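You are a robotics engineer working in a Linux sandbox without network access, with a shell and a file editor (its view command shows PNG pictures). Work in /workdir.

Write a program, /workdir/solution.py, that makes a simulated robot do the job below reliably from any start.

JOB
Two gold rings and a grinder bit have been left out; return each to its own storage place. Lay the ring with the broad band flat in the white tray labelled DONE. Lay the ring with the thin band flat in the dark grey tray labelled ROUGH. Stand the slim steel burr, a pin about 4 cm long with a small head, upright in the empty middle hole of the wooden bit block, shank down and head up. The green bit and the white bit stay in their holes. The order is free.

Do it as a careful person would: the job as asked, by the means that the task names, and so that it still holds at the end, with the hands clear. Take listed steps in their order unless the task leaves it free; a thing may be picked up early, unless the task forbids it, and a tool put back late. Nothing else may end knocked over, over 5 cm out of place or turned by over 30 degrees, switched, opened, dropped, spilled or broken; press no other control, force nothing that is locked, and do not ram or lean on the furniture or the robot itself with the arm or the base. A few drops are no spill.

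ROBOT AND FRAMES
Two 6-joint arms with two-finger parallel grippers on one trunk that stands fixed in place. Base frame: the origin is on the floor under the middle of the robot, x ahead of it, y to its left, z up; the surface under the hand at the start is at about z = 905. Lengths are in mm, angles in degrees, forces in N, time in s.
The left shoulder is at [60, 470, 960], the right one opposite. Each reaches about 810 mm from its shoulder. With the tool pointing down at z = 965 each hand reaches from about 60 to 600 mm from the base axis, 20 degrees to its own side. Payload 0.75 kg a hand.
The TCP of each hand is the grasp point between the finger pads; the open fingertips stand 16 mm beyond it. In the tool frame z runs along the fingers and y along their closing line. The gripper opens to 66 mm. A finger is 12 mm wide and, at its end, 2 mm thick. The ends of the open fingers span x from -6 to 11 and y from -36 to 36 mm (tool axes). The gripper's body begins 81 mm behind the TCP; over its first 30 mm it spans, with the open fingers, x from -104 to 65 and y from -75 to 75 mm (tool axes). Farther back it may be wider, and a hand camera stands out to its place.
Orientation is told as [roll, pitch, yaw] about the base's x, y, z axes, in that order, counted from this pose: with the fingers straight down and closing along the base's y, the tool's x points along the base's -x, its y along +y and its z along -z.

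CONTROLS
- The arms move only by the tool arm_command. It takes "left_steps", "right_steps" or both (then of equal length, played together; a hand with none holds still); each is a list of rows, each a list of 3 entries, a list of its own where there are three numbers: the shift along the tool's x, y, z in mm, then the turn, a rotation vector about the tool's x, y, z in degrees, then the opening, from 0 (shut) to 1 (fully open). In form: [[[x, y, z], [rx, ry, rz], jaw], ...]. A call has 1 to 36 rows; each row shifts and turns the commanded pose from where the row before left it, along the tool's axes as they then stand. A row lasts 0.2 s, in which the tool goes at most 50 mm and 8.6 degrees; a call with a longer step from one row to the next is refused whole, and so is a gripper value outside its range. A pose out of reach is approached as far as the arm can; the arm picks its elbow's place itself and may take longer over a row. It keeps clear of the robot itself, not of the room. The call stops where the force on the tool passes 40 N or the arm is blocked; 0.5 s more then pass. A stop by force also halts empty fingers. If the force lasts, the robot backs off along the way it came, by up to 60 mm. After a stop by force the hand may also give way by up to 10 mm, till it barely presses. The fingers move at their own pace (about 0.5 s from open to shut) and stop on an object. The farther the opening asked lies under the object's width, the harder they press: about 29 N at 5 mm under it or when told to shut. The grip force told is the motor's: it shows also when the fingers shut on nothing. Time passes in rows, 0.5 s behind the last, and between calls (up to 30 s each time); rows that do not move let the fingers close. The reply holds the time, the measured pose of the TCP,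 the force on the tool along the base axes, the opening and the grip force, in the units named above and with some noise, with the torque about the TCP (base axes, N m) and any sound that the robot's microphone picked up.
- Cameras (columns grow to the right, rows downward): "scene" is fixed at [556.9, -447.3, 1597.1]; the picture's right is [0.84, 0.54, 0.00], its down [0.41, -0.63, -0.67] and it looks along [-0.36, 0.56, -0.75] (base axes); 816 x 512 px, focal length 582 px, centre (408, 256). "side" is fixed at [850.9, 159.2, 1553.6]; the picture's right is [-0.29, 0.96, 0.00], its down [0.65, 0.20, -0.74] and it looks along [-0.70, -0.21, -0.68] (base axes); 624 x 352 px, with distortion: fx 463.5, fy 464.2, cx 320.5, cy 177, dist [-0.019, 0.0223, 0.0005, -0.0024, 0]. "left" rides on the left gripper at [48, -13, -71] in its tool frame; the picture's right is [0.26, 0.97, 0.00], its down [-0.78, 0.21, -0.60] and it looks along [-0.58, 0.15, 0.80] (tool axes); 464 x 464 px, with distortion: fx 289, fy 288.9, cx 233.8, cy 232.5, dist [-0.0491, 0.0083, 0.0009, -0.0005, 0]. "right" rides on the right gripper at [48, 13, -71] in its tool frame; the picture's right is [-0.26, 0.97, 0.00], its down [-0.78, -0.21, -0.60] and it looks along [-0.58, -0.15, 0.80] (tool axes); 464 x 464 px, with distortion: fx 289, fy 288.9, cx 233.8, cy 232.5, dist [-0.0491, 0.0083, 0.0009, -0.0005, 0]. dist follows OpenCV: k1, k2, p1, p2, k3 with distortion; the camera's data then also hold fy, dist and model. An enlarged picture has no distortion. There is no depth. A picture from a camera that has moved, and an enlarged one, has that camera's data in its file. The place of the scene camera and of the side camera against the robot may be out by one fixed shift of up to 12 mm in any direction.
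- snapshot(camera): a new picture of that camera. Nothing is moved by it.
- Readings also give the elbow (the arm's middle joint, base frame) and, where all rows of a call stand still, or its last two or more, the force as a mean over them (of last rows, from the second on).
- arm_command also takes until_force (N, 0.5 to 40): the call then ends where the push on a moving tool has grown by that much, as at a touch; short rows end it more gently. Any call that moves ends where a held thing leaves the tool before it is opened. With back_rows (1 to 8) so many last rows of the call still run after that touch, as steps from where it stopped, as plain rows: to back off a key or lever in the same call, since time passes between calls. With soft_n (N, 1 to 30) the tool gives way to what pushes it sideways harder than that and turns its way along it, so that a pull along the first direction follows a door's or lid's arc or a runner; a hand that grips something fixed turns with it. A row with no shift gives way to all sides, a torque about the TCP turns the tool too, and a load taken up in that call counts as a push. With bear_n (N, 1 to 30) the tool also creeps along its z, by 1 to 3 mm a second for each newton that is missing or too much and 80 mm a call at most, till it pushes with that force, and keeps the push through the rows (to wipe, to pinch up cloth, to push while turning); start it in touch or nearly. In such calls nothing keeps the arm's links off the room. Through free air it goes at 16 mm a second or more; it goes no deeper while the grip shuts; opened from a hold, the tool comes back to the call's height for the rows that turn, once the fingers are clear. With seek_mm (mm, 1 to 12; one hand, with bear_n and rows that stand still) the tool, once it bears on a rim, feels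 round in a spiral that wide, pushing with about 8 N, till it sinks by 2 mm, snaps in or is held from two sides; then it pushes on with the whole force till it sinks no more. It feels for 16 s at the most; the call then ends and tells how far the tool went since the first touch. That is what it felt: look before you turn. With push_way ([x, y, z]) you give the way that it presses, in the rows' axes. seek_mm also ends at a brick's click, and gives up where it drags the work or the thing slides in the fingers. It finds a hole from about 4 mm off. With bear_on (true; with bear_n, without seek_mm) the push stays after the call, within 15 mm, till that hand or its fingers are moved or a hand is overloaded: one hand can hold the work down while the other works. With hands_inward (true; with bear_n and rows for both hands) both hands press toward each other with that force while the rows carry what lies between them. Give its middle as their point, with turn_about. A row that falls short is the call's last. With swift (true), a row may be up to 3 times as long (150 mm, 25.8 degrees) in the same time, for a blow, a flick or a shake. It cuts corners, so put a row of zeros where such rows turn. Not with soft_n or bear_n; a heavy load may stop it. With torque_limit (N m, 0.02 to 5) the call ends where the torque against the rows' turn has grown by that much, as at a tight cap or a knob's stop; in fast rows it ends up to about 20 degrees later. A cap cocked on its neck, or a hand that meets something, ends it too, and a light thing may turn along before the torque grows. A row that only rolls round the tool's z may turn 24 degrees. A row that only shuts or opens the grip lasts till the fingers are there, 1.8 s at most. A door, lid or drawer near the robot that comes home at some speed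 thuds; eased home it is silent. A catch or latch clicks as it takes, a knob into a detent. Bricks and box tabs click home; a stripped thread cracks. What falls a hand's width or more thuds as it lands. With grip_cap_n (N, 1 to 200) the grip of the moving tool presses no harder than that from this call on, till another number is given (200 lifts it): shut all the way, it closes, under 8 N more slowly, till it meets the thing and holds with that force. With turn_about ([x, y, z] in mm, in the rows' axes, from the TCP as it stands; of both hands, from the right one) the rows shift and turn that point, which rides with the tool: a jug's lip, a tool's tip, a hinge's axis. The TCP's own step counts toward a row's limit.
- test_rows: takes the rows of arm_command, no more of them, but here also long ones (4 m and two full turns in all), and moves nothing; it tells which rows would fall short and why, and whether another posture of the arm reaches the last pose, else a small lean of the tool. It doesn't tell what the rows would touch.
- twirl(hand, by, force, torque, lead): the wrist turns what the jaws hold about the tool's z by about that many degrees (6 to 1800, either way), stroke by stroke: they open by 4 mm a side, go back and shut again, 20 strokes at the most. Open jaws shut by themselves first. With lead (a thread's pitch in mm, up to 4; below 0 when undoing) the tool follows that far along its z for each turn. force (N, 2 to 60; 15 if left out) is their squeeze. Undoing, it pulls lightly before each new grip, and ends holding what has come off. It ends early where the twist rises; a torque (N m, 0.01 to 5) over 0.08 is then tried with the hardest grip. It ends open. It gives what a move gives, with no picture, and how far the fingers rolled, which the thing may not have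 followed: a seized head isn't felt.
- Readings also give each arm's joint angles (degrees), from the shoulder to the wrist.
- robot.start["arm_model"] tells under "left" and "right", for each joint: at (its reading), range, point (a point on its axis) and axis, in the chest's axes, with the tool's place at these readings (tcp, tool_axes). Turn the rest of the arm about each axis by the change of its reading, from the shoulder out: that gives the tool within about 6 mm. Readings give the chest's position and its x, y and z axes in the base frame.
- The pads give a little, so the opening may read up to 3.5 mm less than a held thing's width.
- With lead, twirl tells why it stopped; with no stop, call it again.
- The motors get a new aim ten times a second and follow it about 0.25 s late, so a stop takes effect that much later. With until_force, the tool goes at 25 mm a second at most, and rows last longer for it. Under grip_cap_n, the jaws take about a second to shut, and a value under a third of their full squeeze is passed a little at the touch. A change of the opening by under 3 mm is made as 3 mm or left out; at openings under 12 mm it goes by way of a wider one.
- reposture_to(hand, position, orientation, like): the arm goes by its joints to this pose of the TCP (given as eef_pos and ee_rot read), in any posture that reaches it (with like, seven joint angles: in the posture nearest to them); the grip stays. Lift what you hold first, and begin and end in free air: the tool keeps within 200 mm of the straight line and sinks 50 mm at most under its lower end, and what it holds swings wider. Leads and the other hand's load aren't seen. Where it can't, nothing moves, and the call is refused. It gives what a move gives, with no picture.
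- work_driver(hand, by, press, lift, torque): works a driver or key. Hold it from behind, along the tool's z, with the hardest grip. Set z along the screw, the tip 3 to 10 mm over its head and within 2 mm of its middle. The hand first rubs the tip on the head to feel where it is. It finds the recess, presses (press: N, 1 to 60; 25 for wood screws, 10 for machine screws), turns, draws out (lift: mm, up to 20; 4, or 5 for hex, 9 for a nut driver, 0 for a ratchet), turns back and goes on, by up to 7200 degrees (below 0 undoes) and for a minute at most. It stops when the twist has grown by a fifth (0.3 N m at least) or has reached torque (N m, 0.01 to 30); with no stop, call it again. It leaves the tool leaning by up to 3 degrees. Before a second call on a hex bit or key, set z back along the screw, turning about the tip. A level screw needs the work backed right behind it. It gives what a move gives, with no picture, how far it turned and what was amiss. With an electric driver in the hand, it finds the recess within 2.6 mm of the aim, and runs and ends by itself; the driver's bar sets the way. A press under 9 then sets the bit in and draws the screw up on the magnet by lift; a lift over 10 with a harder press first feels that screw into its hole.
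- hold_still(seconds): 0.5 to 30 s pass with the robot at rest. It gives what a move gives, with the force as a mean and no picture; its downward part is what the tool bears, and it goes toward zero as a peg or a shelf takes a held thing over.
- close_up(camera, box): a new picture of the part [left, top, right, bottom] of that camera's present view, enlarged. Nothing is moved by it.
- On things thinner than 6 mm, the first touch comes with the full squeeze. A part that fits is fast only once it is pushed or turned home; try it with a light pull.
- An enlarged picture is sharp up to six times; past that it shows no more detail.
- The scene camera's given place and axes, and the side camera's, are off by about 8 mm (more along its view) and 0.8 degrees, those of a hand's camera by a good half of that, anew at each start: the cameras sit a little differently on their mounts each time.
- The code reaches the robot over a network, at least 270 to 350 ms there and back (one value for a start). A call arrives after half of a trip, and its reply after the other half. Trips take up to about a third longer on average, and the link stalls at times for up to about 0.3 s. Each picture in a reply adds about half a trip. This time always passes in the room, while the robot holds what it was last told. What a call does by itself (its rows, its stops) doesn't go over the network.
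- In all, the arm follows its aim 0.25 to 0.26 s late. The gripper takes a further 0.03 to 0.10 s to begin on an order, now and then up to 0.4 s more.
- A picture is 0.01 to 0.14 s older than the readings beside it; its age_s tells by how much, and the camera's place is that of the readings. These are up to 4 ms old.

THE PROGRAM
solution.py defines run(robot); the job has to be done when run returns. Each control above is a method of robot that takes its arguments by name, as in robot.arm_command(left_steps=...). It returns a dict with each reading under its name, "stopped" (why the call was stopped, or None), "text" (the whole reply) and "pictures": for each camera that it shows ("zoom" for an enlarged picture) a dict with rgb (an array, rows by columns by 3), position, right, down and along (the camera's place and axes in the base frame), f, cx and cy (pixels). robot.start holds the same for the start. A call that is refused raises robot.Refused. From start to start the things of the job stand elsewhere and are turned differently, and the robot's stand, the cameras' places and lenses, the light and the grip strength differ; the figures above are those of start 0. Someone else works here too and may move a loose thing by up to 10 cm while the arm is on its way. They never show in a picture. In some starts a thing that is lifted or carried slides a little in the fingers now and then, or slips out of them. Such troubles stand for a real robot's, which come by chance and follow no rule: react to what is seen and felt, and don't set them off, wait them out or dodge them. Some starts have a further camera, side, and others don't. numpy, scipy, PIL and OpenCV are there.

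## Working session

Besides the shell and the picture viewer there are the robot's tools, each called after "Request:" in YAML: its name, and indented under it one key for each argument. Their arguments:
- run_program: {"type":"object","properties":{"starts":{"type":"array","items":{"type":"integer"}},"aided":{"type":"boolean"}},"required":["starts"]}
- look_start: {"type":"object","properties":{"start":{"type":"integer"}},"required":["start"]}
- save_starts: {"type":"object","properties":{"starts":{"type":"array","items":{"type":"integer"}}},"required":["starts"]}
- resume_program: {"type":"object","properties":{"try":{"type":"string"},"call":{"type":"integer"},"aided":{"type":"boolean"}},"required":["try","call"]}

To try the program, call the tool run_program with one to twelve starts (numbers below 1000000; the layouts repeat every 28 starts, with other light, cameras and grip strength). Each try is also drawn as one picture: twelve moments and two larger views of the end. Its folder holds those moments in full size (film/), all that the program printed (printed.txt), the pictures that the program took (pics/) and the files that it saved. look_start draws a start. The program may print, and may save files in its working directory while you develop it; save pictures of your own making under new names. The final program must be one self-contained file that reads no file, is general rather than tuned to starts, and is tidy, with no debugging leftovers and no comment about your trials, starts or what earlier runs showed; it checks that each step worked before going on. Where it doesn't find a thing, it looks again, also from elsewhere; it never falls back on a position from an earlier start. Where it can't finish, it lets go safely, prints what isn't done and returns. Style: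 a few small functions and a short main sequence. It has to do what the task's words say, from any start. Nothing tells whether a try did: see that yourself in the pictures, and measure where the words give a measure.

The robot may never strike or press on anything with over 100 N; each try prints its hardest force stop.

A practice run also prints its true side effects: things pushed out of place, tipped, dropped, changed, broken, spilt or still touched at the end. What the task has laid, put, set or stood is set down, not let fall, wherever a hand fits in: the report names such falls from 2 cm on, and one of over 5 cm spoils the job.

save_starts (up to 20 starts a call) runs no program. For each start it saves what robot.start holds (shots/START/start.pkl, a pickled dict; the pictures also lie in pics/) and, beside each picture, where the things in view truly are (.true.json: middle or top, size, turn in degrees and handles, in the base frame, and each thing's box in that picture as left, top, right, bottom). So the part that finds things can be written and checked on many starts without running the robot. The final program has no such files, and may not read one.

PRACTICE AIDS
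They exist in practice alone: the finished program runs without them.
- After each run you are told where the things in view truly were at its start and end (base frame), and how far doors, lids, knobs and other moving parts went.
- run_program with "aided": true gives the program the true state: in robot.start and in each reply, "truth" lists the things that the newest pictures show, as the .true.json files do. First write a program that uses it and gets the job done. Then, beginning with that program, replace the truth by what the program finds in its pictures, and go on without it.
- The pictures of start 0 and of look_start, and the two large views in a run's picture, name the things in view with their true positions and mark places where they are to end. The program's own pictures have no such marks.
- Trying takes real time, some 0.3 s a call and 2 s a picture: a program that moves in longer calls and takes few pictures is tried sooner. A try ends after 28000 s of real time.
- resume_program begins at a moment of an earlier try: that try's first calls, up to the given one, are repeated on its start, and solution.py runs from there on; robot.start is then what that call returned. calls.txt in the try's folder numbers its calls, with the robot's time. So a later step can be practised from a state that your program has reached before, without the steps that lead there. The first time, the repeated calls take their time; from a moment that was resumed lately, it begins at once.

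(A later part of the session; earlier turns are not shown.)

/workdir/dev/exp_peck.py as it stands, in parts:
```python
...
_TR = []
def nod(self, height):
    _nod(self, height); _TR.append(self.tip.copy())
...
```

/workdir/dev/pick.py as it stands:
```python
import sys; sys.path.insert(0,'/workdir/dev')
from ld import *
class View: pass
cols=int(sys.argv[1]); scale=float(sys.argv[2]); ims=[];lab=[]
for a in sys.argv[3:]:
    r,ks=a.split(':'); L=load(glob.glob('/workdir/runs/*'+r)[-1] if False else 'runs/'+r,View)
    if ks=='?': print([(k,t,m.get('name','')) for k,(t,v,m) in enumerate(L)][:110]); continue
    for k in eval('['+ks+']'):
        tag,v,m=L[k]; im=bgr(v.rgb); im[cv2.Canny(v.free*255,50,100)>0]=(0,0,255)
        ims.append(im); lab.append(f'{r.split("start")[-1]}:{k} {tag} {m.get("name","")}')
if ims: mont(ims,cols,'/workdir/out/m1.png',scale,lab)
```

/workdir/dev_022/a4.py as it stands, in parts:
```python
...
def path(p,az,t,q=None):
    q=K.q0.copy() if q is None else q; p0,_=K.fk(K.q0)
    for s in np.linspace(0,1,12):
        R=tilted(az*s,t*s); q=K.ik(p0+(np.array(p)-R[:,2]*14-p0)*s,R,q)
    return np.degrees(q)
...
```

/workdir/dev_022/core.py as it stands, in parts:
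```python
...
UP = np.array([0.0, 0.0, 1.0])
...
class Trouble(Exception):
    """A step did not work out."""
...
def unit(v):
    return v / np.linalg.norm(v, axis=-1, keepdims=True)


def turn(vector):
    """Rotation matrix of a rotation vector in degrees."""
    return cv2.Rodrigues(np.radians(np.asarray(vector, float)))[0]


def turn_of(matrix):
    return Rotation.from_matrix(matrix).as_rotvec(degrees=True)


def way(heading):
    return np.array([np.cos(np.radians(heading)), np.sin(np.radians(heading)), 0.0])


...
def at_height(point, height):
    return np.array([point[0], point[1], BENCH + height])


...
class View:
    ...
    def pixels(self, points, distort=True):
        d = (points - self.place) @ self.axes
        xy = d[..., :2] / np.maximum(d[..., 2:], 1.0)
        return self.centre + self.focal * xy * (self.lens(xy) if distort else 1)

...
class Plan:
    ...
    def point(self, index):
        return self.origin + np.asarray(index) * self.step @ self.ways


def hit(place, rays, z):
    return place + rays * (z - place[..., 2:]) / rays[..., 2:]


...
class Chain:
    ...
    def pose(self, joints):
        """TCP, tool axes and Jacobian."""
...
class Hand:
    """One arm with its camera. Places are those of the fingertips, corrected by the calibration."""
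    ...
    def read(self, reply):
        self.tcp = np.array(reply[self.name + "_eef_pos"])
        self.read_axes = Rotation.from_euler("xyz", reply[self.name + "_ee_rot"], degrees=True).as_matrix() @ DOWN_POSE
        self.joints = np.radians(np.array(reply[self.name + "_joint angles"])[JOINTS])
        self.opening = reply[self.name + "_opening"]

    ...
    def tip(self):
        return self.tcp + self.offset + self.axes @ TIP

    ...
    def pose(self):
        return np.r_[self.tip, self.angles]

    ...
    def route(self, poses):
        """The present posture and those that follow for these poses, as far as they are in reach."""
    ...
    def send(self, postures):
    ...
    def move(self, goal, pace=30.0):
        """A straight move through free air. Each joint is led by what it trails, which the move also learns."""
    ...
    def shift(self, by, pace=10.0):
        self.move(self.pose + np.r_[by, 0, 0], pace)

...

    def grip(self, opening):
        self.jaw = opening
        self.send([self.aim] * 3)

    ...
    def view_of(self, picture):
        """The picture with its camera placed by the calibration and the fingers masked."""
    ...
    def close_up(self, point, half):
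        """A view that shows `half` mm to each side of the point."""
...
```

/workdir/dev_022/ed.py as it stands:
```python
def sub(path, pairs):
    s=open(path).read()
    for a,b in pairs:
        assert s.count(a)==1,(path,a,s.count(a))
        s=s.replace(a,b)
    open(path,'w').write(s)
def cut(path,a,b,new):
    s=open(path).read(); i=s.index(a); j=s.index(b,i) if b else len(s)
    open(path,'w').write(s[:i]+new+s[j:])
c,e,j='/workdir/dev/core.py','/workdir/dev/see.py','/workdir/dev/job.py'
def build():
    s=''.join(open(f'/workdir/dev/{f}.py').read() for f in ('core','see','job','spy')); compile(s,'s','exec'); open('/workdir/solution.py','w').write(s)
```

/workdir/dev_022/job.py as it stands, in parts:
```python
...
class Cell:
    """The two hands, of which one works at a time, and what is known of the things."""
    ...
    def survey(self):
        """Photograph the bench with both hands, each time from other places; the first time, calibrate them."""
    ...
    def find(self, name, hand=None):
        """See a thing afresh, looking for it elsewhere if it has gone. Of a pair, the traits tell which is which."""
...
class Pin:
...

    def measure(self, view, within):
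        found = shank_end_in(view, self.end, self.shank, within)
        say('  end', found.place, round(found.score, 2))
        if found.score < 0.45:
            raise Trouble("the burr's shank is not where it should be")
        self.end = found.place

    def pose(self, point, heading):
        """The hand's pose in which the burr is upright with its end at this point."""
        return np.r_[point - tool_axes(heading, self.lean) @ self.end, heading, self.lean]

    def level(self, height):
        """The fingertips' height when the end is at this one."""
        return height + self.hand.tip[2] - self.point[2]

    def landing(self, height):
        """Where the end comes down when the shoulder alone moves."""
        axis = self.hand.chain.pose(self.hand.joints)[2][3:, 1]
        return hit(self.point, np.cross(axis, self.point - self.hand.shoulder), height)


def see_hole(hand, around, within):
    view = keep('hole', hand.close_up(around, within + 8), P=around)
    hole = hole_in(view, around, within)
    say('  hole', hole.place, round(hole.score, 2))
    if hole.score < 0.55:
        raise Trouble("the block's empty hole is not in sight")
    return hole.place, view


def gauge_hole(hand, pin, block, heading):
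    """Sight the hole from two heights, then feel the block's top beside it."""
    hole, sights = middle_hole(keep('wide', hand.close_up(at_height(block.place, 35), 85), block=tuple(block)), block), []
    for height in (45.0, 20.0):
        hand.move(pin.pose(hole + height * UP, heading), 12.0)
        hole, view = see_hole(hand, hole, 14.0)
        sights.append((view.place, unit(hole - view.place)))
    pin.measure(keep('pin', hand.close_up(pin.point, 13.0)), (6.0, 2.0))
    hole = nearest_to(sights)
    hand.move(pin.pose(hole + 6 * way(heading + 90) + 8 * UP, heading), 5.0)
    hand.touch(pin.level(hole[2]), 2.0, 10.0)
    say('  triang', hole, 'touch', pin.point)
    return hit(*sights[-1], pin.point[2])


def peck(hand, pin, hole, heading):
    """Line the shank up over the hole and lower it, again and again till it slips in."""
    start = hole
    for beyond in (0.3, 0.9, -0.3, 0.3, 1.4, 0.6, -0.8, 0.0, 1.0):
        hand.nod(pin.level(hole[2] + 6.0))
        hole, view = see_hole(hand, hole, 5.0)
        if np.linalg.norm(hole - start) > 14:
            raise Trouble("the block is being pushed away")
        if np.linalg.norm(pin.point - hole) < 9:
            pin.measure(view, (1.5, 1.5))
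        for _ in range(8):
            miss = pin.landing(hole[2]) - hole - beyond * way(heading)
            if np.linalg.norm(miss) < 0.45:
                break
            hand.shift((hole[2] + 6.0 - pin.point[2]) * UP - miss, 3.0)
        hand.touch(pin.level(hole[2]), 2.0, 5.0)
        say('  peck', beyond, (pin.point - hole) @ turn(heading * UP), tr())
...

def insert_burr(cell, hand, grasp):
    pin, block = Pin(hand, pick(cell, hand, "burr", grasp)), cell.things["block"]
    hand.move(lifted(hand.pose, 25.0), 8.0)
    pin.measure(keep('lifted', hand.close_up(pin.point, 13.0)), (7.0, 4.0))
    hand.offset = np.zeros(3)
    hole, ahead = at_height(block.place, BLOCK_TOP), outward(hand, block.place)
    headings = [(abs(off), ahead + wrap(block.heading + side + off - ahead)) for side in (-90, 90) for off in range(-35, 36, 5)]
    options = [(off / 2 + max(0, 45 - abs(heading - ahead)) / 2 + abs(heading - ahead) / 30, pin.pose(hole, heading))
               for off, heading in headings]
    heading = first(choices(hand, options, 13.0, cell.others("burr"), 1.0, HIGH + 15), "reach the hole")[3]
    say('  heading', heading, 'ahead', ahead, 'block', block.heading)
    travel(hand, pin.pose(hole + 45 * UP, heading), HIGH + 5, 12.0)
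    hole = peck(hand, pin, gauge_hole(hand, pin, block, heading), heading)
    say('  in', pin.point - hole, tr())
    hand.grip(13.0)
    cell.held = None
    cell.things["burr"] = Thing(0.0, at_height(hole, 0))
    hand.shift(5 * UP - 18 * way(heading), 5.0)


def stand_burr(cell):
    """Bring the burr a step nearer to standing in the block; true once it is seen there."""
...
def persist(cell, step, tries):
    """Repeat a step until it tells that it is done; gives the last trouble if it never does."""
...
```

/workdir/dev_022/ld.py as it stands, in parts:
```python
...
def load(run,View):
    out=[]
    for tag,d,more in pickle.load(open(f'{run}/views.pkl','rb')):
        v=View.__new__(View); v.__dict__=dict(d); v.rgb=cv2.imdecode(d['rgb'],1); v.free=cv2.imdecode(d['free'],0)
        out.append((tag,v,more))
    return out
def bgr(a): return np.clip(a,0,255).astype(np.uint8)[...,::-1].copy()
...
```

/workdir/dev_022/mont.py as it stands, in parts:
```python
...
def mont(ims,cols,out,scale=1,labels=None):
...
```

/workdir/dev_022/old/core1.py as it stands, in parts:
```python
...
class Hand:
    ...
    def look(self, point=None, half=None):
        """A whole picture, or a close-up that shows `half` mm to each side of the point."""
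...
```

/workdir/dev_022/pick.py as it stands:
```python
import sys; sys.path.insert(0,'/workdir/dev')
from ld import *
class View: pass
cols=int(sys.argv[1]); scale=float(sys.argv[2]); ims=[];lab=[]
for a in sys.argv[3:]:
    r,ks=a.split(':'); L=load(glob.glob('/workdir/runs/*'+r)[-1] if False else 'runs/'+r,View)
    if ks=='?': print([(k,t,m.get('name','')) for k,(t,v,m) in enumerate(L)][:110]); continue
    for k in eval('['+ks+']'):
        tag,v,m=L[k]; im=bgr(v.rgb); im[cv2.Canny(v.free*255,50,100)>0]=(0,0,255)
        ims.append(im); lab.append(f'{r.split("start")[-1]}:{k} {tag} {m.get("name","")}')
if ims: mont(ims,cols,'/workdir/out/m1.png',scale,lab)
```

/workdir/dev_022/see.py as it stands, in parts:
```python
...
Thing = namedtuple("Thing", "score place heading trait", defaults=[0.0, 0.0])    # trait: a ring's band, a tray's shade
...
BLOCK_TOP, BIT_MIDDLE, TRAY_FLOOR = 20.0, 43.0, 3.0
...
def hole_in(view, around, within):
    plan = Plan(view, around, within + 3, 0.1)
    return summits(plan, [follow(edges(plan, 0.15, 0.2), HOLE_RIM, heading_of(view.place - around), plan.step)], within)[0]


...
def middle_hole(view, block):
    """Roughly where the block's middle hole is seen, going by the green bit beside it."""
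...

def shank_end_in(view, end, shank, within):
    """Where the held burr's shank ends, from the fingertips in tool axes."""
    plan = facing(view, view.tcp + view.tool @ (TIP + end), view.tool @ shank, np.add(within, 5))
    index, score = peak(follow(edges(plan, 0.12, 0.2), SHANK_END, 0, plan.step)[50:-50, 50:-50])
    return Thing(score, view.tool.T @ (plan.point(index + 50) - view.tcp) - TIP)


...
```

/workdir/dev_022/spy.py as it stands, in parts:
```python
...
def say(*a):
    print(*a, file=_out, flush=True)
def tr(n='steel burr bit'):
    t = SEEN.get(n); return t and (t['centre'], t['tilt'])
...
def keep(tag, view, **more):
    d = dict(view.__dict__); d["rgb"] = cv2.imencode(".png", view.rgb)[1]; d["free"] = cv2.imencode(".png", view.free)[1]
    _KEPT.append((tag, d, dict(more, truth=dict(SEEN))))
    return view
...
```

```bash
cd /workdir; cat > dev/h2.py <<'E'
import sys; sys.path.insert(0,'/workdir/dev')
from ld import *
G={'say':lambda *a:None}
exec(open('dev/core.py').read()+open('dev/see.py').read(),G); globals().update({k:v for k,v in G.items() if not k.startswith('__')})
CORNERS=np.array(list(itertools.product((-45,45),(-20,20),(-20,0))),float)
def hull(view,hole,heading):
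    return cv2.convexHull(np.int32(16*(view.pixels(hole+CORNERS@turn(heading*UP).T)-0.5)))
def fit(view,hole,heading):
    red=np.log(view.rgb[...,0]+8.0)-np.log(view.rgb[...,1]+8.0)
    lo=np.percentile(red[view.free>0],25)
    wood=(np.clip((red-lo)/0.25,0,1)-0.5)*view.free
    ray=unit(hole-view.place)
    def overlap(o):
        return cv2.fillConvexPoly(np.zeros_like(view.free),hull(view,hole+o[0]*ray,heading+o[1]),1,shift=4).ravel()@wood.ravel()
    t,h=max(itertools.product(range(-40,41),range(-12,13,3)),key=overlap)
    return hole+t*ray,heading+h,t,h
ims=[];lab=[]
for r in sorted(glob.glob('runs/022*')+glob.glob('runs/023*')):
    L=load(r,View); tri=[[np.array(x.split(),float) for x in re.findall(r'\[(.*?)\]',l)] for l in open(r+'/log.txt') if 'triang' in l]; n=0
    for k,(t,v,m) in enumerate(L):
        if t=='wide' and k+3<len(L) and L[k+3][0]=='pin' and n<len(tri):
            b=Thing(*m['block']); h0=middle_hole(v,b); h1=hole_in(v,h0,8); 
            p,hd,tt,hh=fit(v,h1.place,b.heading)
            v2=L[k+2][1]; h2=hole_in(v2,L[k+2][2]['P'],14).place; true=hit(v2.place,h2-v2.place,tri[n][1][2]); ray=unit(h2-v2.place)
            print(r[5:],k,'hole %.2f'%h1.score,tt,hh,'fit err %.1f'%((p-true)@ray),'triang err %.1f'%((tri[n][0]-true)@ray),'prior err %.1f'%((h0-true)@ray), 'dz %.1f'%(tri[n][1][2]-tri[n][0][2])); n+=1
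            im=bgr(v.rgb); cv2.polylines(im,[hull(v,p,hd)],True,(0,255,0),1,shift=4); ims.append(im[:250]); lab.append(r[14:])
mont(ims,4,'out/m1.png',0.8,lab)
E
python3 dev/h2.py
```

```text
022_start123456 40 hole 0.96 9 -3 fit err 5.4 triang err -3.7 prior err -7.3 dz -1.9
022_start314159 39 hole 0.87 -1 3 fit err 1.5 triang err -1.7 prior err -1.9 dz -0.8
022_start41 37 hole 0.30 27 3 fit err 2.3 triang err -20.1 prior err -28.1 dz -10.5
022_start41 77 hole 0.19 40 9 fit err 32.1 triang err -9.3 prior err -15.9 dz -3.9
022_start45 33 hole 0.73 -3 0 fit err 3.2 triang err 1.9 prior err 4.8 dz 0.9
022_start5004 41 hole 0.85 10 0 fit err 7.5 triang err -3.6 prior err -5.7 dz -1.9
022_start51 43 hole 0.94 10 -3 fit err 4.1 triang err -8.8 prior err -10.8 dz -3.9
022_start555555 33 hole 0.91 2 0 fit err 3.1 triang err -2.0 prior err -2.2 dz -1.0
022_start555555 64 hole 0.88 2 0 fit err 2.4 triang err -2.1 prior err -2.9 dz -1.0
022_start555555 85 hole 0.92 1 0 fit err 1.4 triang err -4.2 prior err -3.6 dz -2.2
022_start70013 41 hole 0.18 40 6 fit err 35.1 triang err -9.6 prior err -11.0 dz -4.7
022_start808080 41 hole 0.95 6 0 fit err 0.4 triang err -5.4 prior err -10.0 dz -2.7
022_start999001 33 hole 0.09 38 9 fit err 50.3 triang err 1.9 prior err 4.3 dz 1.0
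023_start123456 26 hole 0.96 8 -3 fit err 4.0 triang err -5.0 prior err -7.5 dz -2.6
023_start41 25 hole 0.20 40 6 fit err 29.7 triang err -7.8 prior err -17.1 dz -3.5
023_start41 46 hole 0.20 40 -6 fit err 24.1 triang err -12.4 prior err -18.9 dz -6.2
023_start45 21 hole 0.27 6 3 fit err 14.8 triang err 2.7 prior err 4.6 dz 1.2
023_start45 33 hole 0.34 -2 0 fit err 4.0 triang err 0.6 prior err 4.3 dz 0.2
023_start555555 20 hole 0.89 3 0 fit err -15.4 triang err -20.5 prior err -21.6 dz -10.1
023_start555555 39 hole 0.89 2 0 fit err 0.2 triang err -6.4 prior err -5.2 dz -3.2
023_start70013 26 hole 0.17 40 6 fit err 15.1 triang err -24.2 prior err -31.4 dz -12.8
023_start70013 41 hole 0.37 29 6 fit err 1.8 triang err -20.4 prior err -29.8 dz -10.6
```

View /workdir/out/m1.png

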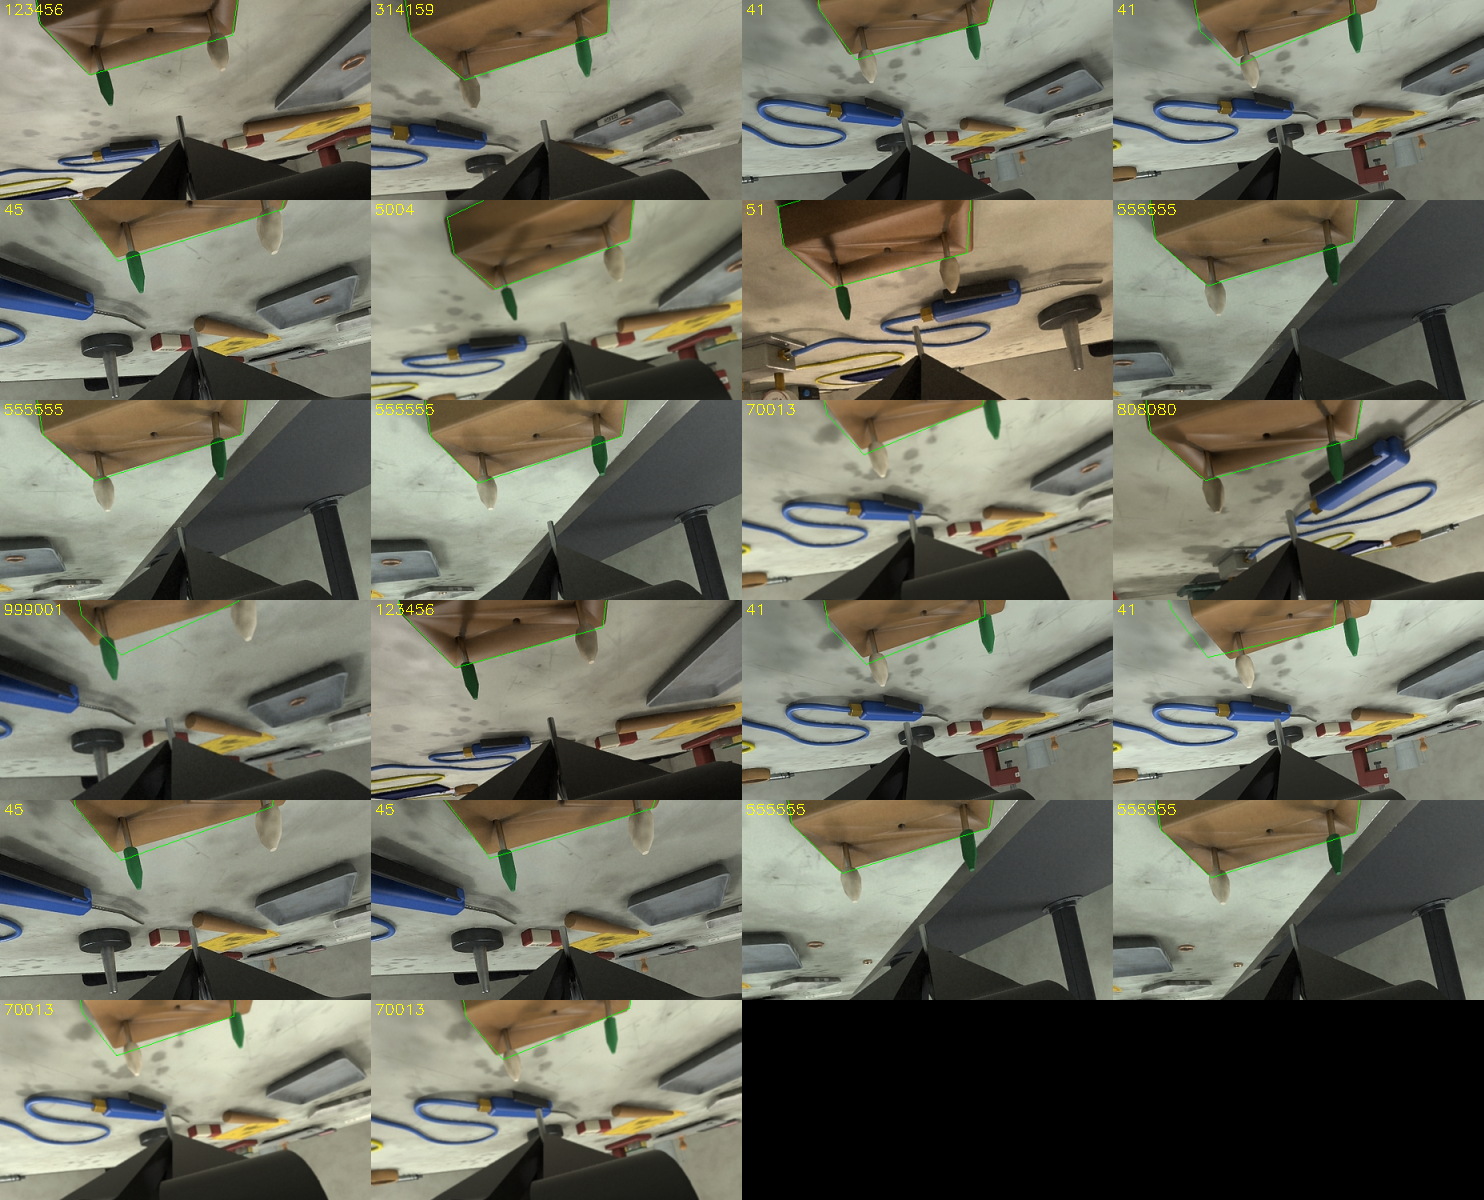

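```bash
cd /workdir; grep -nE "touch|hole|green" runs/023_start555555/log.txt | head -12 | cut -c1-200; python3 dev/pick.py 5 0.6 023_start555555:21,22,23,24,25,40,41,42,43,44
```

```text
12:   green 0.32 [ 0.79 -1.15 -0.19]
17:   green 0.32 [ 0.78 -1.1  -0.36]
22:   touch [ 6.83  2.94  1.94  0.24 -1.28 -1.26 -1.3 ]
25:   touch [-0.17  0.75]
31:   green 0.32 [ 0.65  0.59 -2.46]
32:  hole [ 311.19 -252.46  923.27] 0.91
33:  hole [ 311.28 -251.79  923.27] 0.93
35:   touch [  6.16   3.5    1.12  -0.34  -0.36  -0.82  -0.92  -3.02  -6.22  -7.31  -8.81 -10.18]
36:  triang [ 312.   -253.73  924.45] touch [ 304.41 -254.    914.35]
37:  hole [ 306.59 -242.26  914.35] 0.33
38:TROUBLE the block's empty hole is not in sight ([308.0, -256.0, 947.0], 6)
39:   touch [17.37  6.54  3.3   7.56  1.96  2.24  0.76 -0.69 -0.95 -1.27]
```

View /workdir/out/m1.png

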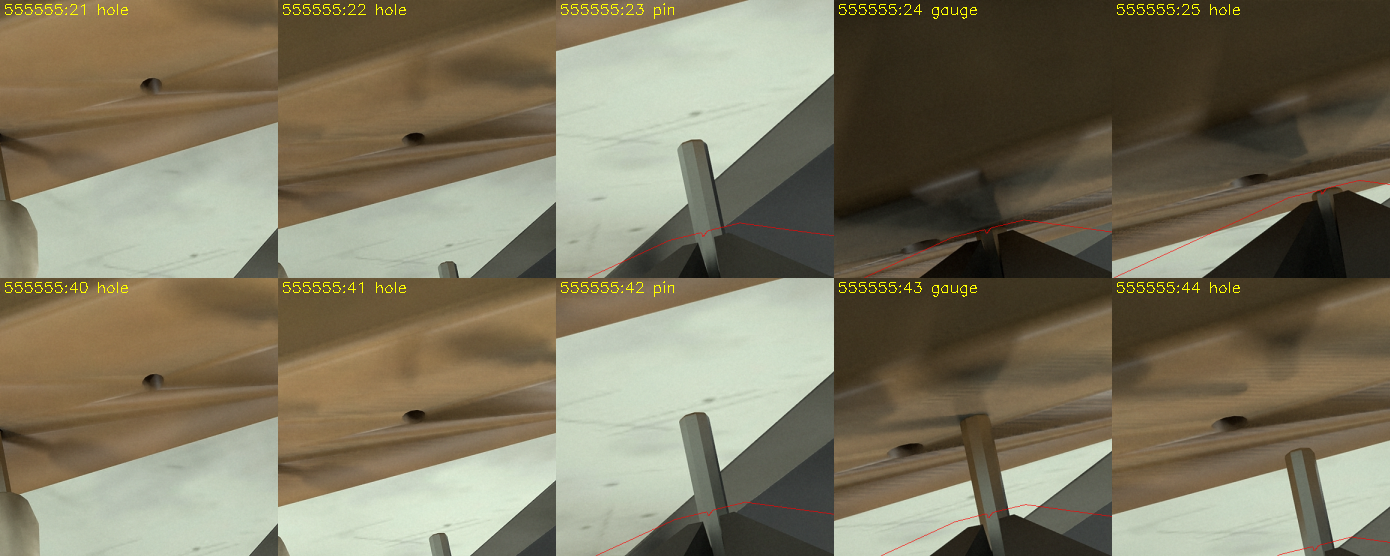

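```bash
cd /workdir/dev; python3 - <<'E'
from ed import *
cut(c,'    def nod(self','    def grip(self','''    def nod(self, height, sense=1):
        """Go up to a height (down, with sense -1) by the shoulder alone, so that friction keeps the other joints put."""
        shoulder, rate = np.eye(6)[1], self.chain.pose(self.joints)[2][2, 1]
        step = (height - self.tip[2]) / rate
        self.aim = self.aim + shoulder * (self.route([])[0] + self.sag + step - self.aim)
        led = [self.aim + shoulder * (sense * np.sign(rate) * self.play - left * step) for left in (0.75, 0.5, 0.25, 0, 0)]
        self.send(led + [self.aim])

    def touch(self, level, step=2.5, depth=15.0):
        """Sink in short steps until the hand rests on something, or is `depth` under the level where it should."""
        aim, heights = self.tip[2], [self.tip[2]]
        while level - depth < heights[-1] < aim + 14:
            aim -= step
            self.nod(aim, -1)
            heights.append(self.tip[2])
            patience = 2 if heights[-1] < level + 2.5 else 4
            if len(heights) > patience and heights[-1 - patience] - heights[-1] < 0.5 * step:
                break
        say('   touch', (np.array(heights) - level).round(1))

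''')
sub(e,[('''def shank_end_in(''','''def hole_by_size(view, hole, heading):
    """Slide the hole along its line of sight till the block's shape has the size that it has in the picture."""
    corners, ray = np.array(list(itertools.product((-44.2, 44.2), (-19.5, 19.5), (-BLOCK_TOP, 0)))), unit(hole - view.place)
    red = np.log((view.rgb[..., 0] + 8.0) / (view.rgb[..., 1] + 8.0))
    wood = (np.clip((red - np.percentile(red[view.free > 0], 25)) / 0.25, 0, 1) - 0.5) * view.free

    def overlap(option):
        outline = view.pixels(hole + option[0] * ray + corners @ turn((heading + option[1]) * UP).T)
        return (cv2.fillConvexPoly(np.zeros_like(view.free), cv2.convexHull(np.int32(outline)), 1) * wood).sum()

    return hole + ray * max(itertools.product(range(-45, 46), range(-12, 13, 3)), key=overlap)[0]


def shank_end_in(''')])
cut(j,'    def measure(self, view, within):','    def pose(self, point','''    def look(self, view, within):
        return shank_end_in(view, self.end, self.shank, within)

    def measure(self, view, within):
        found = self.look(view, within)
        say('  end', found.place, round(found.score, 2))
        if found.score < 0.45:
            raise Trouble("the burr's shank is not where it should be")
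        self.end = found.place

''')
cut(j,'def see_hole(','def insert_burr(','''def see_hole(hand, around, within):
    view = keep('hole', hand.close_up(around, within + 8), P=around)
    hole = hole_in(view, around, within)
    say('  hole', hole.place, round(hole.score, 2))
    if hole.score < 0.4:
        raise Trouble("the block's empty hole is not in sight")
    return hole.place, view


def gauge_hole(hand, pin, block, heading):
    """Sight the hole, tell its distance by the block's size, then feel the block's top beside it."""
    hole = middle_hole(keep('wide', hand.close_up(at_height(block.place, 35), 85), block=tuple(block)), block)
    for height in (45.0, 20.0):
        hand.move(pin.pose(hole + height * UP, heading), 12.0)
        hole, view = see_hole(hand, hole, 14.0)
    say('  prior', hole)
    hole = hole_by_size(keep('size', hand.view_of(hand.shoot()), hole=hole, block=tuple(block)), hole, block.heading)
    pin.measure(keep('pin', hand.close_up(pin.point, 13.0)), (6.0, 2.0))
    hand.move(pin.pose(hole + 6 * way(heading + 90) + 7 * UP, heading), 5.0)
    hand.touch(pin.level(hole[2]), 1.5, 6.0)
    say('  sized', hole, 'touch', pin.point)
    if pin.point[2] < hole[2] - 6.0:
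        raise Trouble("the burr does not find the block's top")
    hole, view = see_hole(hand, hit(view.place, hole - view.place, pin.point[2]), 7.0)
    return hit(view.place, hole - view.place, pin.point[2])


def line_up(hand, pin, hole, aside):
    """Bring the shank's end by sight to where it will come down in the hole; gives the hole as last seen."""
    for _ in range(10):
        if pin.point[2] < hole[2] + 3.0:
            hand.nod(pin.level(hole[2] + 5.0))
        hole, view = see_hole(hand, hole, 5.0)
        if np.linalg.norm(pin.point - hole) < 9:
            pin.measure(view, (1.5, 1.5))
        miss = pin.landing(hole[2]) - hole - aside
        say('   aim', (miss @ turn(hand.angles[0] * UP))[:2], round(pin.point[2] - hole[2], 1))
        if np.linalg.norm(miss) < 0.4:
            break
        hand.shift((hole[2] + 5.0 - pin.point[2]) * UP - miss, 3.0)
    return hole, view


def peck(hand, pin, hole, heading):
    """Line the shank up over the hole and lower it, again and again till it is felt and seen to slip in."""
    start, across = hole, pin.end[1]
    for beyond in (0.0, 0.0, 0.6, -0.6, 0.0, 1.2, -1.2, 0.3, -0.3):
        hole, view = line_up(hand, pin, hole, beyond * way(heading))
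        if np.linalg.norm(hole - start) > 14 or abs(pin.end[1] - across) > 0.6:
            raise Trouble("the block or the burr is being pushed askew")
        hand.touch(pin.level(hole[2]), 1.5, 5.0)
        hidden = pin.look(keep('contact', hand.close_up(pin.point, 12.0)), (1.2, 2.5)).score
        say('  peck', beyond, (pin.point - hole) @ turn(heading * UP), round(hidden, 2), tr())
        if pin.point[2] < hole[2] - 3.5:
            if hidden > 0.62:
                raise Trouble("the burr has turned in the fingers")
            return hole
        hole = hit(view.place, hole - view.place, (hole[2] + pin.point[2]) / 2)
    raise Trouble("the burr does not go into the hole")


''')
open('exp_peck.py','w').write('''
_peck, _shoot = peck, Hand.shoot
def shoot(self, box=None):
    p = _shoot(self, box)
    if self.name == 'right':
        g = self.given[-1]; m = np.mean([x[0] for x in self.given], 0); a = np.mean([x[1] for x in self.given], 0)
        say('      GIVEN', g[0], turn_of(g[1] @ self.given[0][1].T))
    return p
Hand.shoot = shoot
def peck(hand, pin, hole, heading):
    for k in range(4):
        hole = _peck(hand, pin, hole, heading)
        say('  IN')
        hand.nod(pin.level(hole[2] + 5.0))
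        hand.shift(2.5 * way(heading + 90 * k) , 3.0)
    raise SystemExit
def _run(robot):
    cell = Cell(robot)
    cell.survey()
    for name in ("grey tray", "white tray", "block", "burr"):
        persist(cell, lambda: cell.find(name), 1)
    try: persist(cell, lambda: stand_burr(cell), 3)
    except SystemExit: pass
''')
E
cd /workdir; cat dev/core.py dev/see.py dev/job.py dev/spy.py dev/exp_peck.py > solution.py; python3 -m py_compile solution.py && echo ok
```

```text
ok
```

Request:
run_program:
  starts: [555555,41,70013,45,42]
  aided: true

```text
start 555555: the program ran to its end; ended at 329 s after 185 calls; force stops 0; side effects: grinder/cap is still touched; picture: runs/024_start555555/film.png
truly, at the start (base frame, mm): broad cast ring middle [274.0, 124.0, 908.0], turned -82.0 degrees; white ring tray top [403.0, 293.0, 908.0], turned 138.0 degrees; rough ring middle [364.0, -15.0, 907.0], turned -164.0 degrees; grey ring tray top [440.0, 0.0, 908.0], turned 90.0 degrees; steel burr bit middle [339.0, -100.0, 908.0], turned 90.0 degrees; bit block middle hole top [314.0, -254.0, 915.0], turned 33.0 degrees; white felt bob middle [339.0, -238.0, 935.0], turned 33.0 degrees; green rubber point middle [290.0, -271.0, 936.0], turned 33.0 degrees; wooden bit block middle [314.0, -254.0, 915.0], turned 33.0 degrees; grey ring tray middle [440.0, 0.0, 913.0], turned 90.0 degrees; white ring tray middle [403.0, 293.0, 913.0], turned 138.0 degrees; wooden ring stick middle [518.0, 60.0, 916.0], turned 94.0 degrees; blow gun trigger middle [522.0, -213.0, 914.0], turned to -0.0 degrees (shut 0.0, open 14.0); blue blow gun middle [546.0, -185.0, 914.0], turned 90.0 degrees; red rouge bar middle [600.0, -10.0, 916.0], turned 100.0 degrees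; yellow polishing cloth middle [602.0, 202.0, 906.0], its own corners [[690.0, 118.0, 906.0], [686.0, 285.0, 907.0], [519.0, 283.0, 908.0], [522.0, 117.0, 906.0]], 100% lying open
truly, at the end (base frame, mm): broad cast ring middle [274.0, 124.0, 908.0], turned -82.0 degrees; white ring tray top [403.0, 293.0, 908.0], turned 138.0 degrees; rough ring middle [364.0, -15.0, 907.0], turned -164.0 degrees; grey ring tray top [440.0, 0.0, 908.0], turned 90.0 degrees; steel burr bit middle [318.0, -252.0, 954.0], turned 137.0 degrees; bit block middle hole top [314.0, -253.0, 915.0], turned 33.0 degrees; white felt bob middle [339.0, -237.0, 935.0], turned 33.0 degrees; green rubber point middle [291.0, -269.0, 935.0], turned 33.0 degrees; wooden bit block middle [314.0, -253.0, 915.0], turned 33.0 degrees; blow gun trigger middle [522.0, -213.0, 914.0], turned to -0.0 degrees (shut 0.0, open 14.0); blue blow gun middle [546.0, -185.0, 914.0], turned 90.0 degrees; white ring tray middle [403.0, 293.0, 913.0], turned 138.0 degrees; grey ring tray middle [440.0, 0.0, 913.0], turned 90.0 degrees; blue blow gun hose middle [618.0, -298.0, 910.0]; bench scale tare button middle [534.0, 525.0, 924.0], slid to -0.0 (shut 0.0, open 2.0); red air cock middle [558.0, -520.0, 967.0], turned to 90.0 degrees (shut 0.0, open 90.0)
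truly, parts that move: blow gun trigger turns from 0 (shut) to 14 (open) degrees: -0 at the start, -0 to -0 on the way, -0 at the end; red air cock turns from 0 (shut) to 90 (open) degrees: 90 at the start, 90 to 90 on the way, 90 at the end; bench scale tare button slides from 0 (shut) to 2 (open) mm: -0 at the start, -0 to -0 on the way, -0 at the end; press ram slides from 0 (shut) to 42 (open) mm: 0 at the start, 0 to 0 on the way, 0 at the end

start 41: the program ran to its end; ended at 570 s after 317 calls; force stops 0; side effects: grinder/cap is still touched; picture: runs/024_start41/film.png
truly, at the start (base frame, mm): broad cast ring middle [323.0, 107.0, 908.0], turned 80.0 degrees; white ring tray top [394.0, 267.0, 908.0], turned 153.0 degrees; rough ring middle [272.0, -48.0, 907.0], turned 133.0 degrees; grey ring tray top [391.0, 2.0, 908.0], turned -85.0 degrees; steel burr bit middle [339.0, -100.0, 908.0], turned 90.0 degrees; bit block middle hole top [395.0, -288.0, 915.0], turned -41.0 degrees; green rubber point middle [372.0, -270.0, 936.0], turned -41.0 degrees; white felt bob middle [418.0, -308.0, 935.0], turned -41.0 degrees; wooden bit block middle [395.0, -288.0, 915.0], turned -41.0 degrees; grey ring tray middle [391.0, 2.0, 913.0], turned -85.0 degrees; white ring tray middle [394.0, 267.0, 913.0], turned 153.0 degrees; blow gun trigger middle [522.0, -213.0, 914.0], turned to -0.0 degrees (shut 0.0, open 14.0); blue blow gun middle [546.0, -185.0, 914.0], turned 90.0 degrees; wooden ring stick middle [518.0, 60.0, 916.0], turned 94.0 degrees; red rouge bar middle [600.0, -10.0, 916.0], turned 100.0 degrees; blue blow gun hose middle [618.0, -298.0, 910.0]
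truly, at the end (base frame, mm): broad cast ring middle [323.0, 107.0, 908.0], turned 80.0 degrees; white ring tray top [394.0, 267.0, 908.0], turned 153.0 degrees; rough ring middle [272.0, -48.0, 907.0], turned 133.0 degrees; grey ring tray top [391.0, 2.0, 908.0], turned -85.0 degrees; steel burr bit middle [395.0, -292.0, 948.0], turned 152.0 degrees; bit block middle hole top [392.0, -290.0, 915.0], turned -41.0 degrees; white felt bob middle [415.0, -310.0, 935.0], turned -41.0 degrees; green rubber point middle [370.0, -272.0, 935.0], turned -41.0 degrees; wooden bit block middle [392.0, -290.0, 915.0], turned -41.0 degrees; blow gun trigger middle [522.0, -213.0, 914.0], turned to -0.0 degrees (shut 0.0, open 14.0); blue blow gun middle [546.0, -185.0, 914.0], turned 90.0 degrees; blue blow gun hose middle [618.0, -298.0, 910.0]; white ring tray middle [394.0, 267.0, 913.0], turned 153.0 degrees; grey ring tray middle [391.0, 2.0, 913.0], turned -85.0 degrees; steel ring peg middle [650.0, -100.0, 947.0], turned 90.0 degrees; bench scale tare button middle [534.0, 525.0, 924.0], slid to -0.0 (shut 0.0, open 2.0)
truly, parts that move: blow gun trigger turns from 0 (shut) to 14 (open) degrees: -0 at the start, -0 to -0 on the way, -0 at the end; bench scale tare button slides from 0 (shut) to 2 (open) mm: -0 at the start, -0 to -0 on the way, -0 at the end; red air cock turns from 0 (shut) to 90 (open) degrees: 90 at the start, 90 to 90 on the way, 90 at the end

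start 70013: the program ran to its end; ended at 453 s after 208 calls; force stops 0; side effects: none; picture: runs/024_start70013/film.png
truly, at the start (base frame, mm): broad cast ring middle [323.0, 107.0, 908.0], turned 80.0 degrees; white ring tray top [394.0, 267.0, 908.0], turned 153.0 degrees; rough ring middle [272.0, -48.0, 907.0], turned 133.0 degrees; grey ring tray top [391.0, 2.0, 908.0], turned -85.0 degrees; steel burr bit middle [339.0, -100.0, 908.0], turned 90.0 degrees; bit block middle hole top [395.0, -288.0, 915.0], turned -41.0 degrees; grey ring tray middle [391.0, 2.0, 913.0], turned -85.0 degrees; green rubber point middle [373.0, -270.0, 936.0], turned -41.0 degrees; white ring tray middle [394.0, 267.0, 913.0], turned 153.0 degrees; wooden bit block middle [395.0, -288.0, 915.0], turned -41.0 degrees; white felt bob middle [418.0, -307.0, 935.0], turned -41.0 degrees; wooden ring stick middle [518.0, 60.0, 916.0], turned 94.0 degrees; blow gun trigger middle [522.0, -213.0, 914.0], turned to -0.0 degrees (shut 0.0, open 14.0); blue blow gun middle [546.0, -185.0, 914.0], turned 90.0 degrees; red rouge bar middle [600.0, -10.0, 916.0], turned 100.0 degrees; yellow polishing cloth middle [602.0, 203.0, 906.0], its own corners [[690.0, 118.0, 906.0], [686.0, 286.0, 907.0], [519.0, 284.0, 908.0], [522.0, 117.0, 906.0]], 100% lying open
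truly, at the end (base frame, mm): broad cast ring middle [323.0, 107.0, 908.0], turned 80.0 degrees; white ring tray top [394.0, 267.0, 908.0], turned 153.0 degrees; rough ring middle [272.0, -48.0, 907.0], turned 133.0 degrees; grey ring tray top [391.0, 2.0, 908.0], turned -85.0 degrees; steel burr bit middle [303.0, -139.0, 907.0], turned 68.0 degrees; bit block middle hole top [396.0, -287.0, 915.0], turned -41.0 degrees; green rubber point middle [374.0, -269.0, 936.0], turned -41.0 degrees; wooden bit block middle [396.0, -287.0, 915.0], turned -41.0 degrees; grey ring tray middle [391.0, 2.0, 913.0], turned -85.0 degrees; white felt bob middle [419.0, -307.0, 935.0], turned -41.0 degrees; blow gun trigger middle [522.0, -213.0, 914.0], turned to -0.0 degrees (shut 0.0, open 14.0); blue blow gun middle [546.0, -185.0, 914.0], turned 90.0 degrees; white ring tray middle [394.0, 267.0, 913.0], turned 153.0 degrees; wooden ring stick middle [518.0, 60.0, 916.0], turned 94.0 degrees; red rouge bar middle [600.0, -10.0, 916.0], turned 100.0 degrees; steel ring peg middle [650.0, -100.0, 947.0], turned 90.0 degrees
truly, parts that move: blow gun trigger turns from 0 (shut) to 14 (open) degrees: -0 at the start, -0 to -0 on the way, -0 at the end; red air cock turns from 0 (shut) to 90 (open) degrees: 90 at the start, 90 to 90 on the way, 90 at the end; bench scale tare button slides from 0 (shut) to 2 (open) mm: -0 at the start, -0 to -0 on the way, -0 at the end

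start 45: the program ran to its end; ended at 929 s after 571 calls; force stops 0; side effects: none; picture: runs/024_start45/film.png
truly, at the start (base frame, mm): broad cast ring middle [303.0, 95.0, 908.0], turned -120.0 degrees; white ring tray top [341.0, 275.0, 908.0], turned 176.0 degrees; rough ring middle [247.0, -1.0, 907.0], turned -111.0 degrees; grey ring tray top [418.0, 57.0, 908.0], turned -97.0 degrees; steel burr bit middle [339.0, -100.0, 908.0], turned 90.0 degrees; bit block middle hole top [412.0, -195.0, 915.0], turned 149.0 degrees; white felt bob middle [386.0, -179.0, 935.0], turned 149.0 degrees; white ring tray middle [341.0, 275.0, 913.0], turned 176.0 degrees; grey ring tray middle [418.0, 57.0, 913.0], turned -97.0 degrees; wooden bit block middle [412.0, -195.0, 915.0], turned 149.0 degrees; green rubber point middle [437.0, -209.0, 936.0], turned 149.0 degrees; wooden ring stick middle [518.0, 60.0, 916.0], turned 94.0 degrees; blow gun trigger middle [522.0, -213.0, 914.0], turned to -0.0 degrees (shut 0.0, open 14.0); yellow polishing cloth middle [602.0, 202.0, 906.0], its own corners [[690.0, 118.0, 906.0], [686.0, 285.0, 907.0], [519.0, 283.0, 908.0], [522.0, 117.0, 906.0]], 100% lying open; blue blow gun middle [546.0, -185.0, 914.0], turned 90.0 degrees; red rouge bar middle [600.0, -10.0, 916.0], turned 100.0 degrees
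truly, at the end (base frame, mm): broad cast ring middle [303.0, 95.0, 908.0], turned -120.0 degrees; white ring tray top [341.0, 275.0, 908.0], turned 176.0 degrees; grey ring tray top [418.0, 57.0, 908.0], turned -97.0 degrees; steel burr bit middle [321.0, -127.0, 907.0], turned -152.0 degrees; bit block middle hole top [406.0, -200.0, 915.0], turned 148.0 degrees; white felt bob middle [380.0, -184.0, 935.0], turned 148.0 degrees; wooden bit block middle [406.0, -200.0, 915.0], turned 148.0 degrees; green rubber point middle [431.0, -214.0, 935.0], turned 148.0 degrees; grey ring tray middle [418.0, 57.0, 913.0], turned -97.0 degrees; white ring tray middle [341.0, 275.0, 913.0], turned 176.0 degrees; blow gun trigger middle [522.0, -213.0, 914.0], turned to -0.0 degrees (shut 0.0, open 14.0); blue blow gun middle [546.0, -185.0, 914.0], turned 90.0 degrees; wooden ring stick middle [518.0, 60.0, 916.0], turned 94.0 degrees; red rouge bar middle [600.0, -10.0, 916.0], turned 100.0 degrees; steel ring peg middle [650.0, -100.0, 947.0], turned 90.0 degrees; blue blow gun hose middle [618.0, -298.0, 910.0]
truly, parts that move: blow gun trigger turns from 0 (shut) to 14 (open) degrees: -0 at the start, -0 to -0 on the way, -0 at the end; red air cock turns from 0 (shut) to 90 (open) degrees: 90 at the start, 90 to 90 on the way, 90 at the end; bench scale tare button slides from 0 (shut) to 2 (open) mm: -0 at the start, -0 to -0 on the way, -0 at the end

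start 42: the program ran to its end; ended at 337 s after 190 calls; force stops 0; side effects: grinder/cap is still touched; picture: runs/024_start42/film.png
truly, at the start (base frame, mm): broad cast ring middle [304.0, 95.0, 908.0], turned -17.0 degrees; white ring tray top [348.0, 253.0, 908.0], turned -113.0 degrees; rough ring middle [299.0, 51.0, 907.0], turned -94.0 degrees; grey ring tray top [440.0, 0.0, 908.0], turned 90.0 degrees; steel burr bit middle [339.0, -100.0, 908.0], turned 90.0 degrees; bit block middle hole top [362.0, -241.0, 915.0], turned 169.0 degrees; white felt bob middle [333.0, -235.0, 935.0], turned 169.0 degrees; green rubber point middle [391.0, -245.0, 936.0], turned 169.0 degrees; wooden bit block middle [362.0, -241.0, 915.0], turned 169.0 degrees; white ring tray middle [348.0, 253.0, 913.0], turned -113.0 degrees; grey ring tray middle [440.0, 0.0, 913.0], turned 90.0 degrees; wooden ring stick middle [518.0, 60.0, 916.0], turned 94.0 degrees; blow gun trigger middle [522.0, -213.0, 914.0], turned to -0.0 degrees (shut 0.0, open 14.0); blue blow gun middle [546.0, -185.0, 914.0], turned 90.0 degrees; red rouge bar middle [600.0, -10.0, 916.0], turned 100.0 degrees; yellow polishing cloth middle [602.0, 202.0, 906.0], its own corners [[690.0, 118.0, 906.0], [686.0, 285.0, 907.0], [519.0, 283.0, 908.0], [522.0, 117.0, 906.0]], 100% lying open
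truly, at the end (base frame, mm): broad cast ring middle [304.0, 95.0, 908.0], turned -17.0 degrees; white ring tray top [348.0, 253.0, 908.0], turned -113.0 degrees; rough ring middle [299.0, 51.0, 907.0], turned -94.0 degrees; grey ring tray top [440.0, 0.0, 908.0], turned 90.0 degrees; steel burr bit middle [363.0, -242.0, 949.0], turned 130.0 degrees; bit block middle hole top [360.0, -242.0, 915.0], turned 169.0 degrees; green rubber point middle [388.0, -246.0, 935.0], turned 170.0 degrees; white felt bob middle [330.0, -237.0, 935.0], turned 169.0 degrees; wooden bit block middle [360.0, -242.0, 915.0], turned 169.0 degrees; blow gun trigger middle [522.0, -213.0, 914.0], turned to -0.0 degrees (shut 0.0, open 14.0); blue blow gun middle [546.0, -185.0, 914.0], turned 90.0 degrees; white ring tray middle [348.0, 253.0, 913.0], turned -113.0 degrees; blue blow gun hose middle [618.0, -298.0, 910.0]; grey ring tray middle [440.0, 0.0, 913.0], turned 90.0 degrees; steel ring peg middle [650.0, -100.0, 947.0], turned 90.0 degrees; wooden ring stick middle [518.0, 60.0, 916.0], turned 94.0 degrees
truly, parts that move: blow gun trigger turns from 0 (shut) to 14 (open) degrees: -0 at the start, -0 to -0 on the way, -0 at the end; red air cock turns from 0 (shut) to 90 (open) degrees: 90 at the start, 90 to 90 on the way, 90 at the end; bench scale tare button slides from 0 (shut) to 2 (open) mm: -0 at the start, -0 to -0 on the way, -0 at the end; press ram slides from 0 (shut) to 42 (open) mm: 0 at the start, 0 to 0 on the way, 0 at the end
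```

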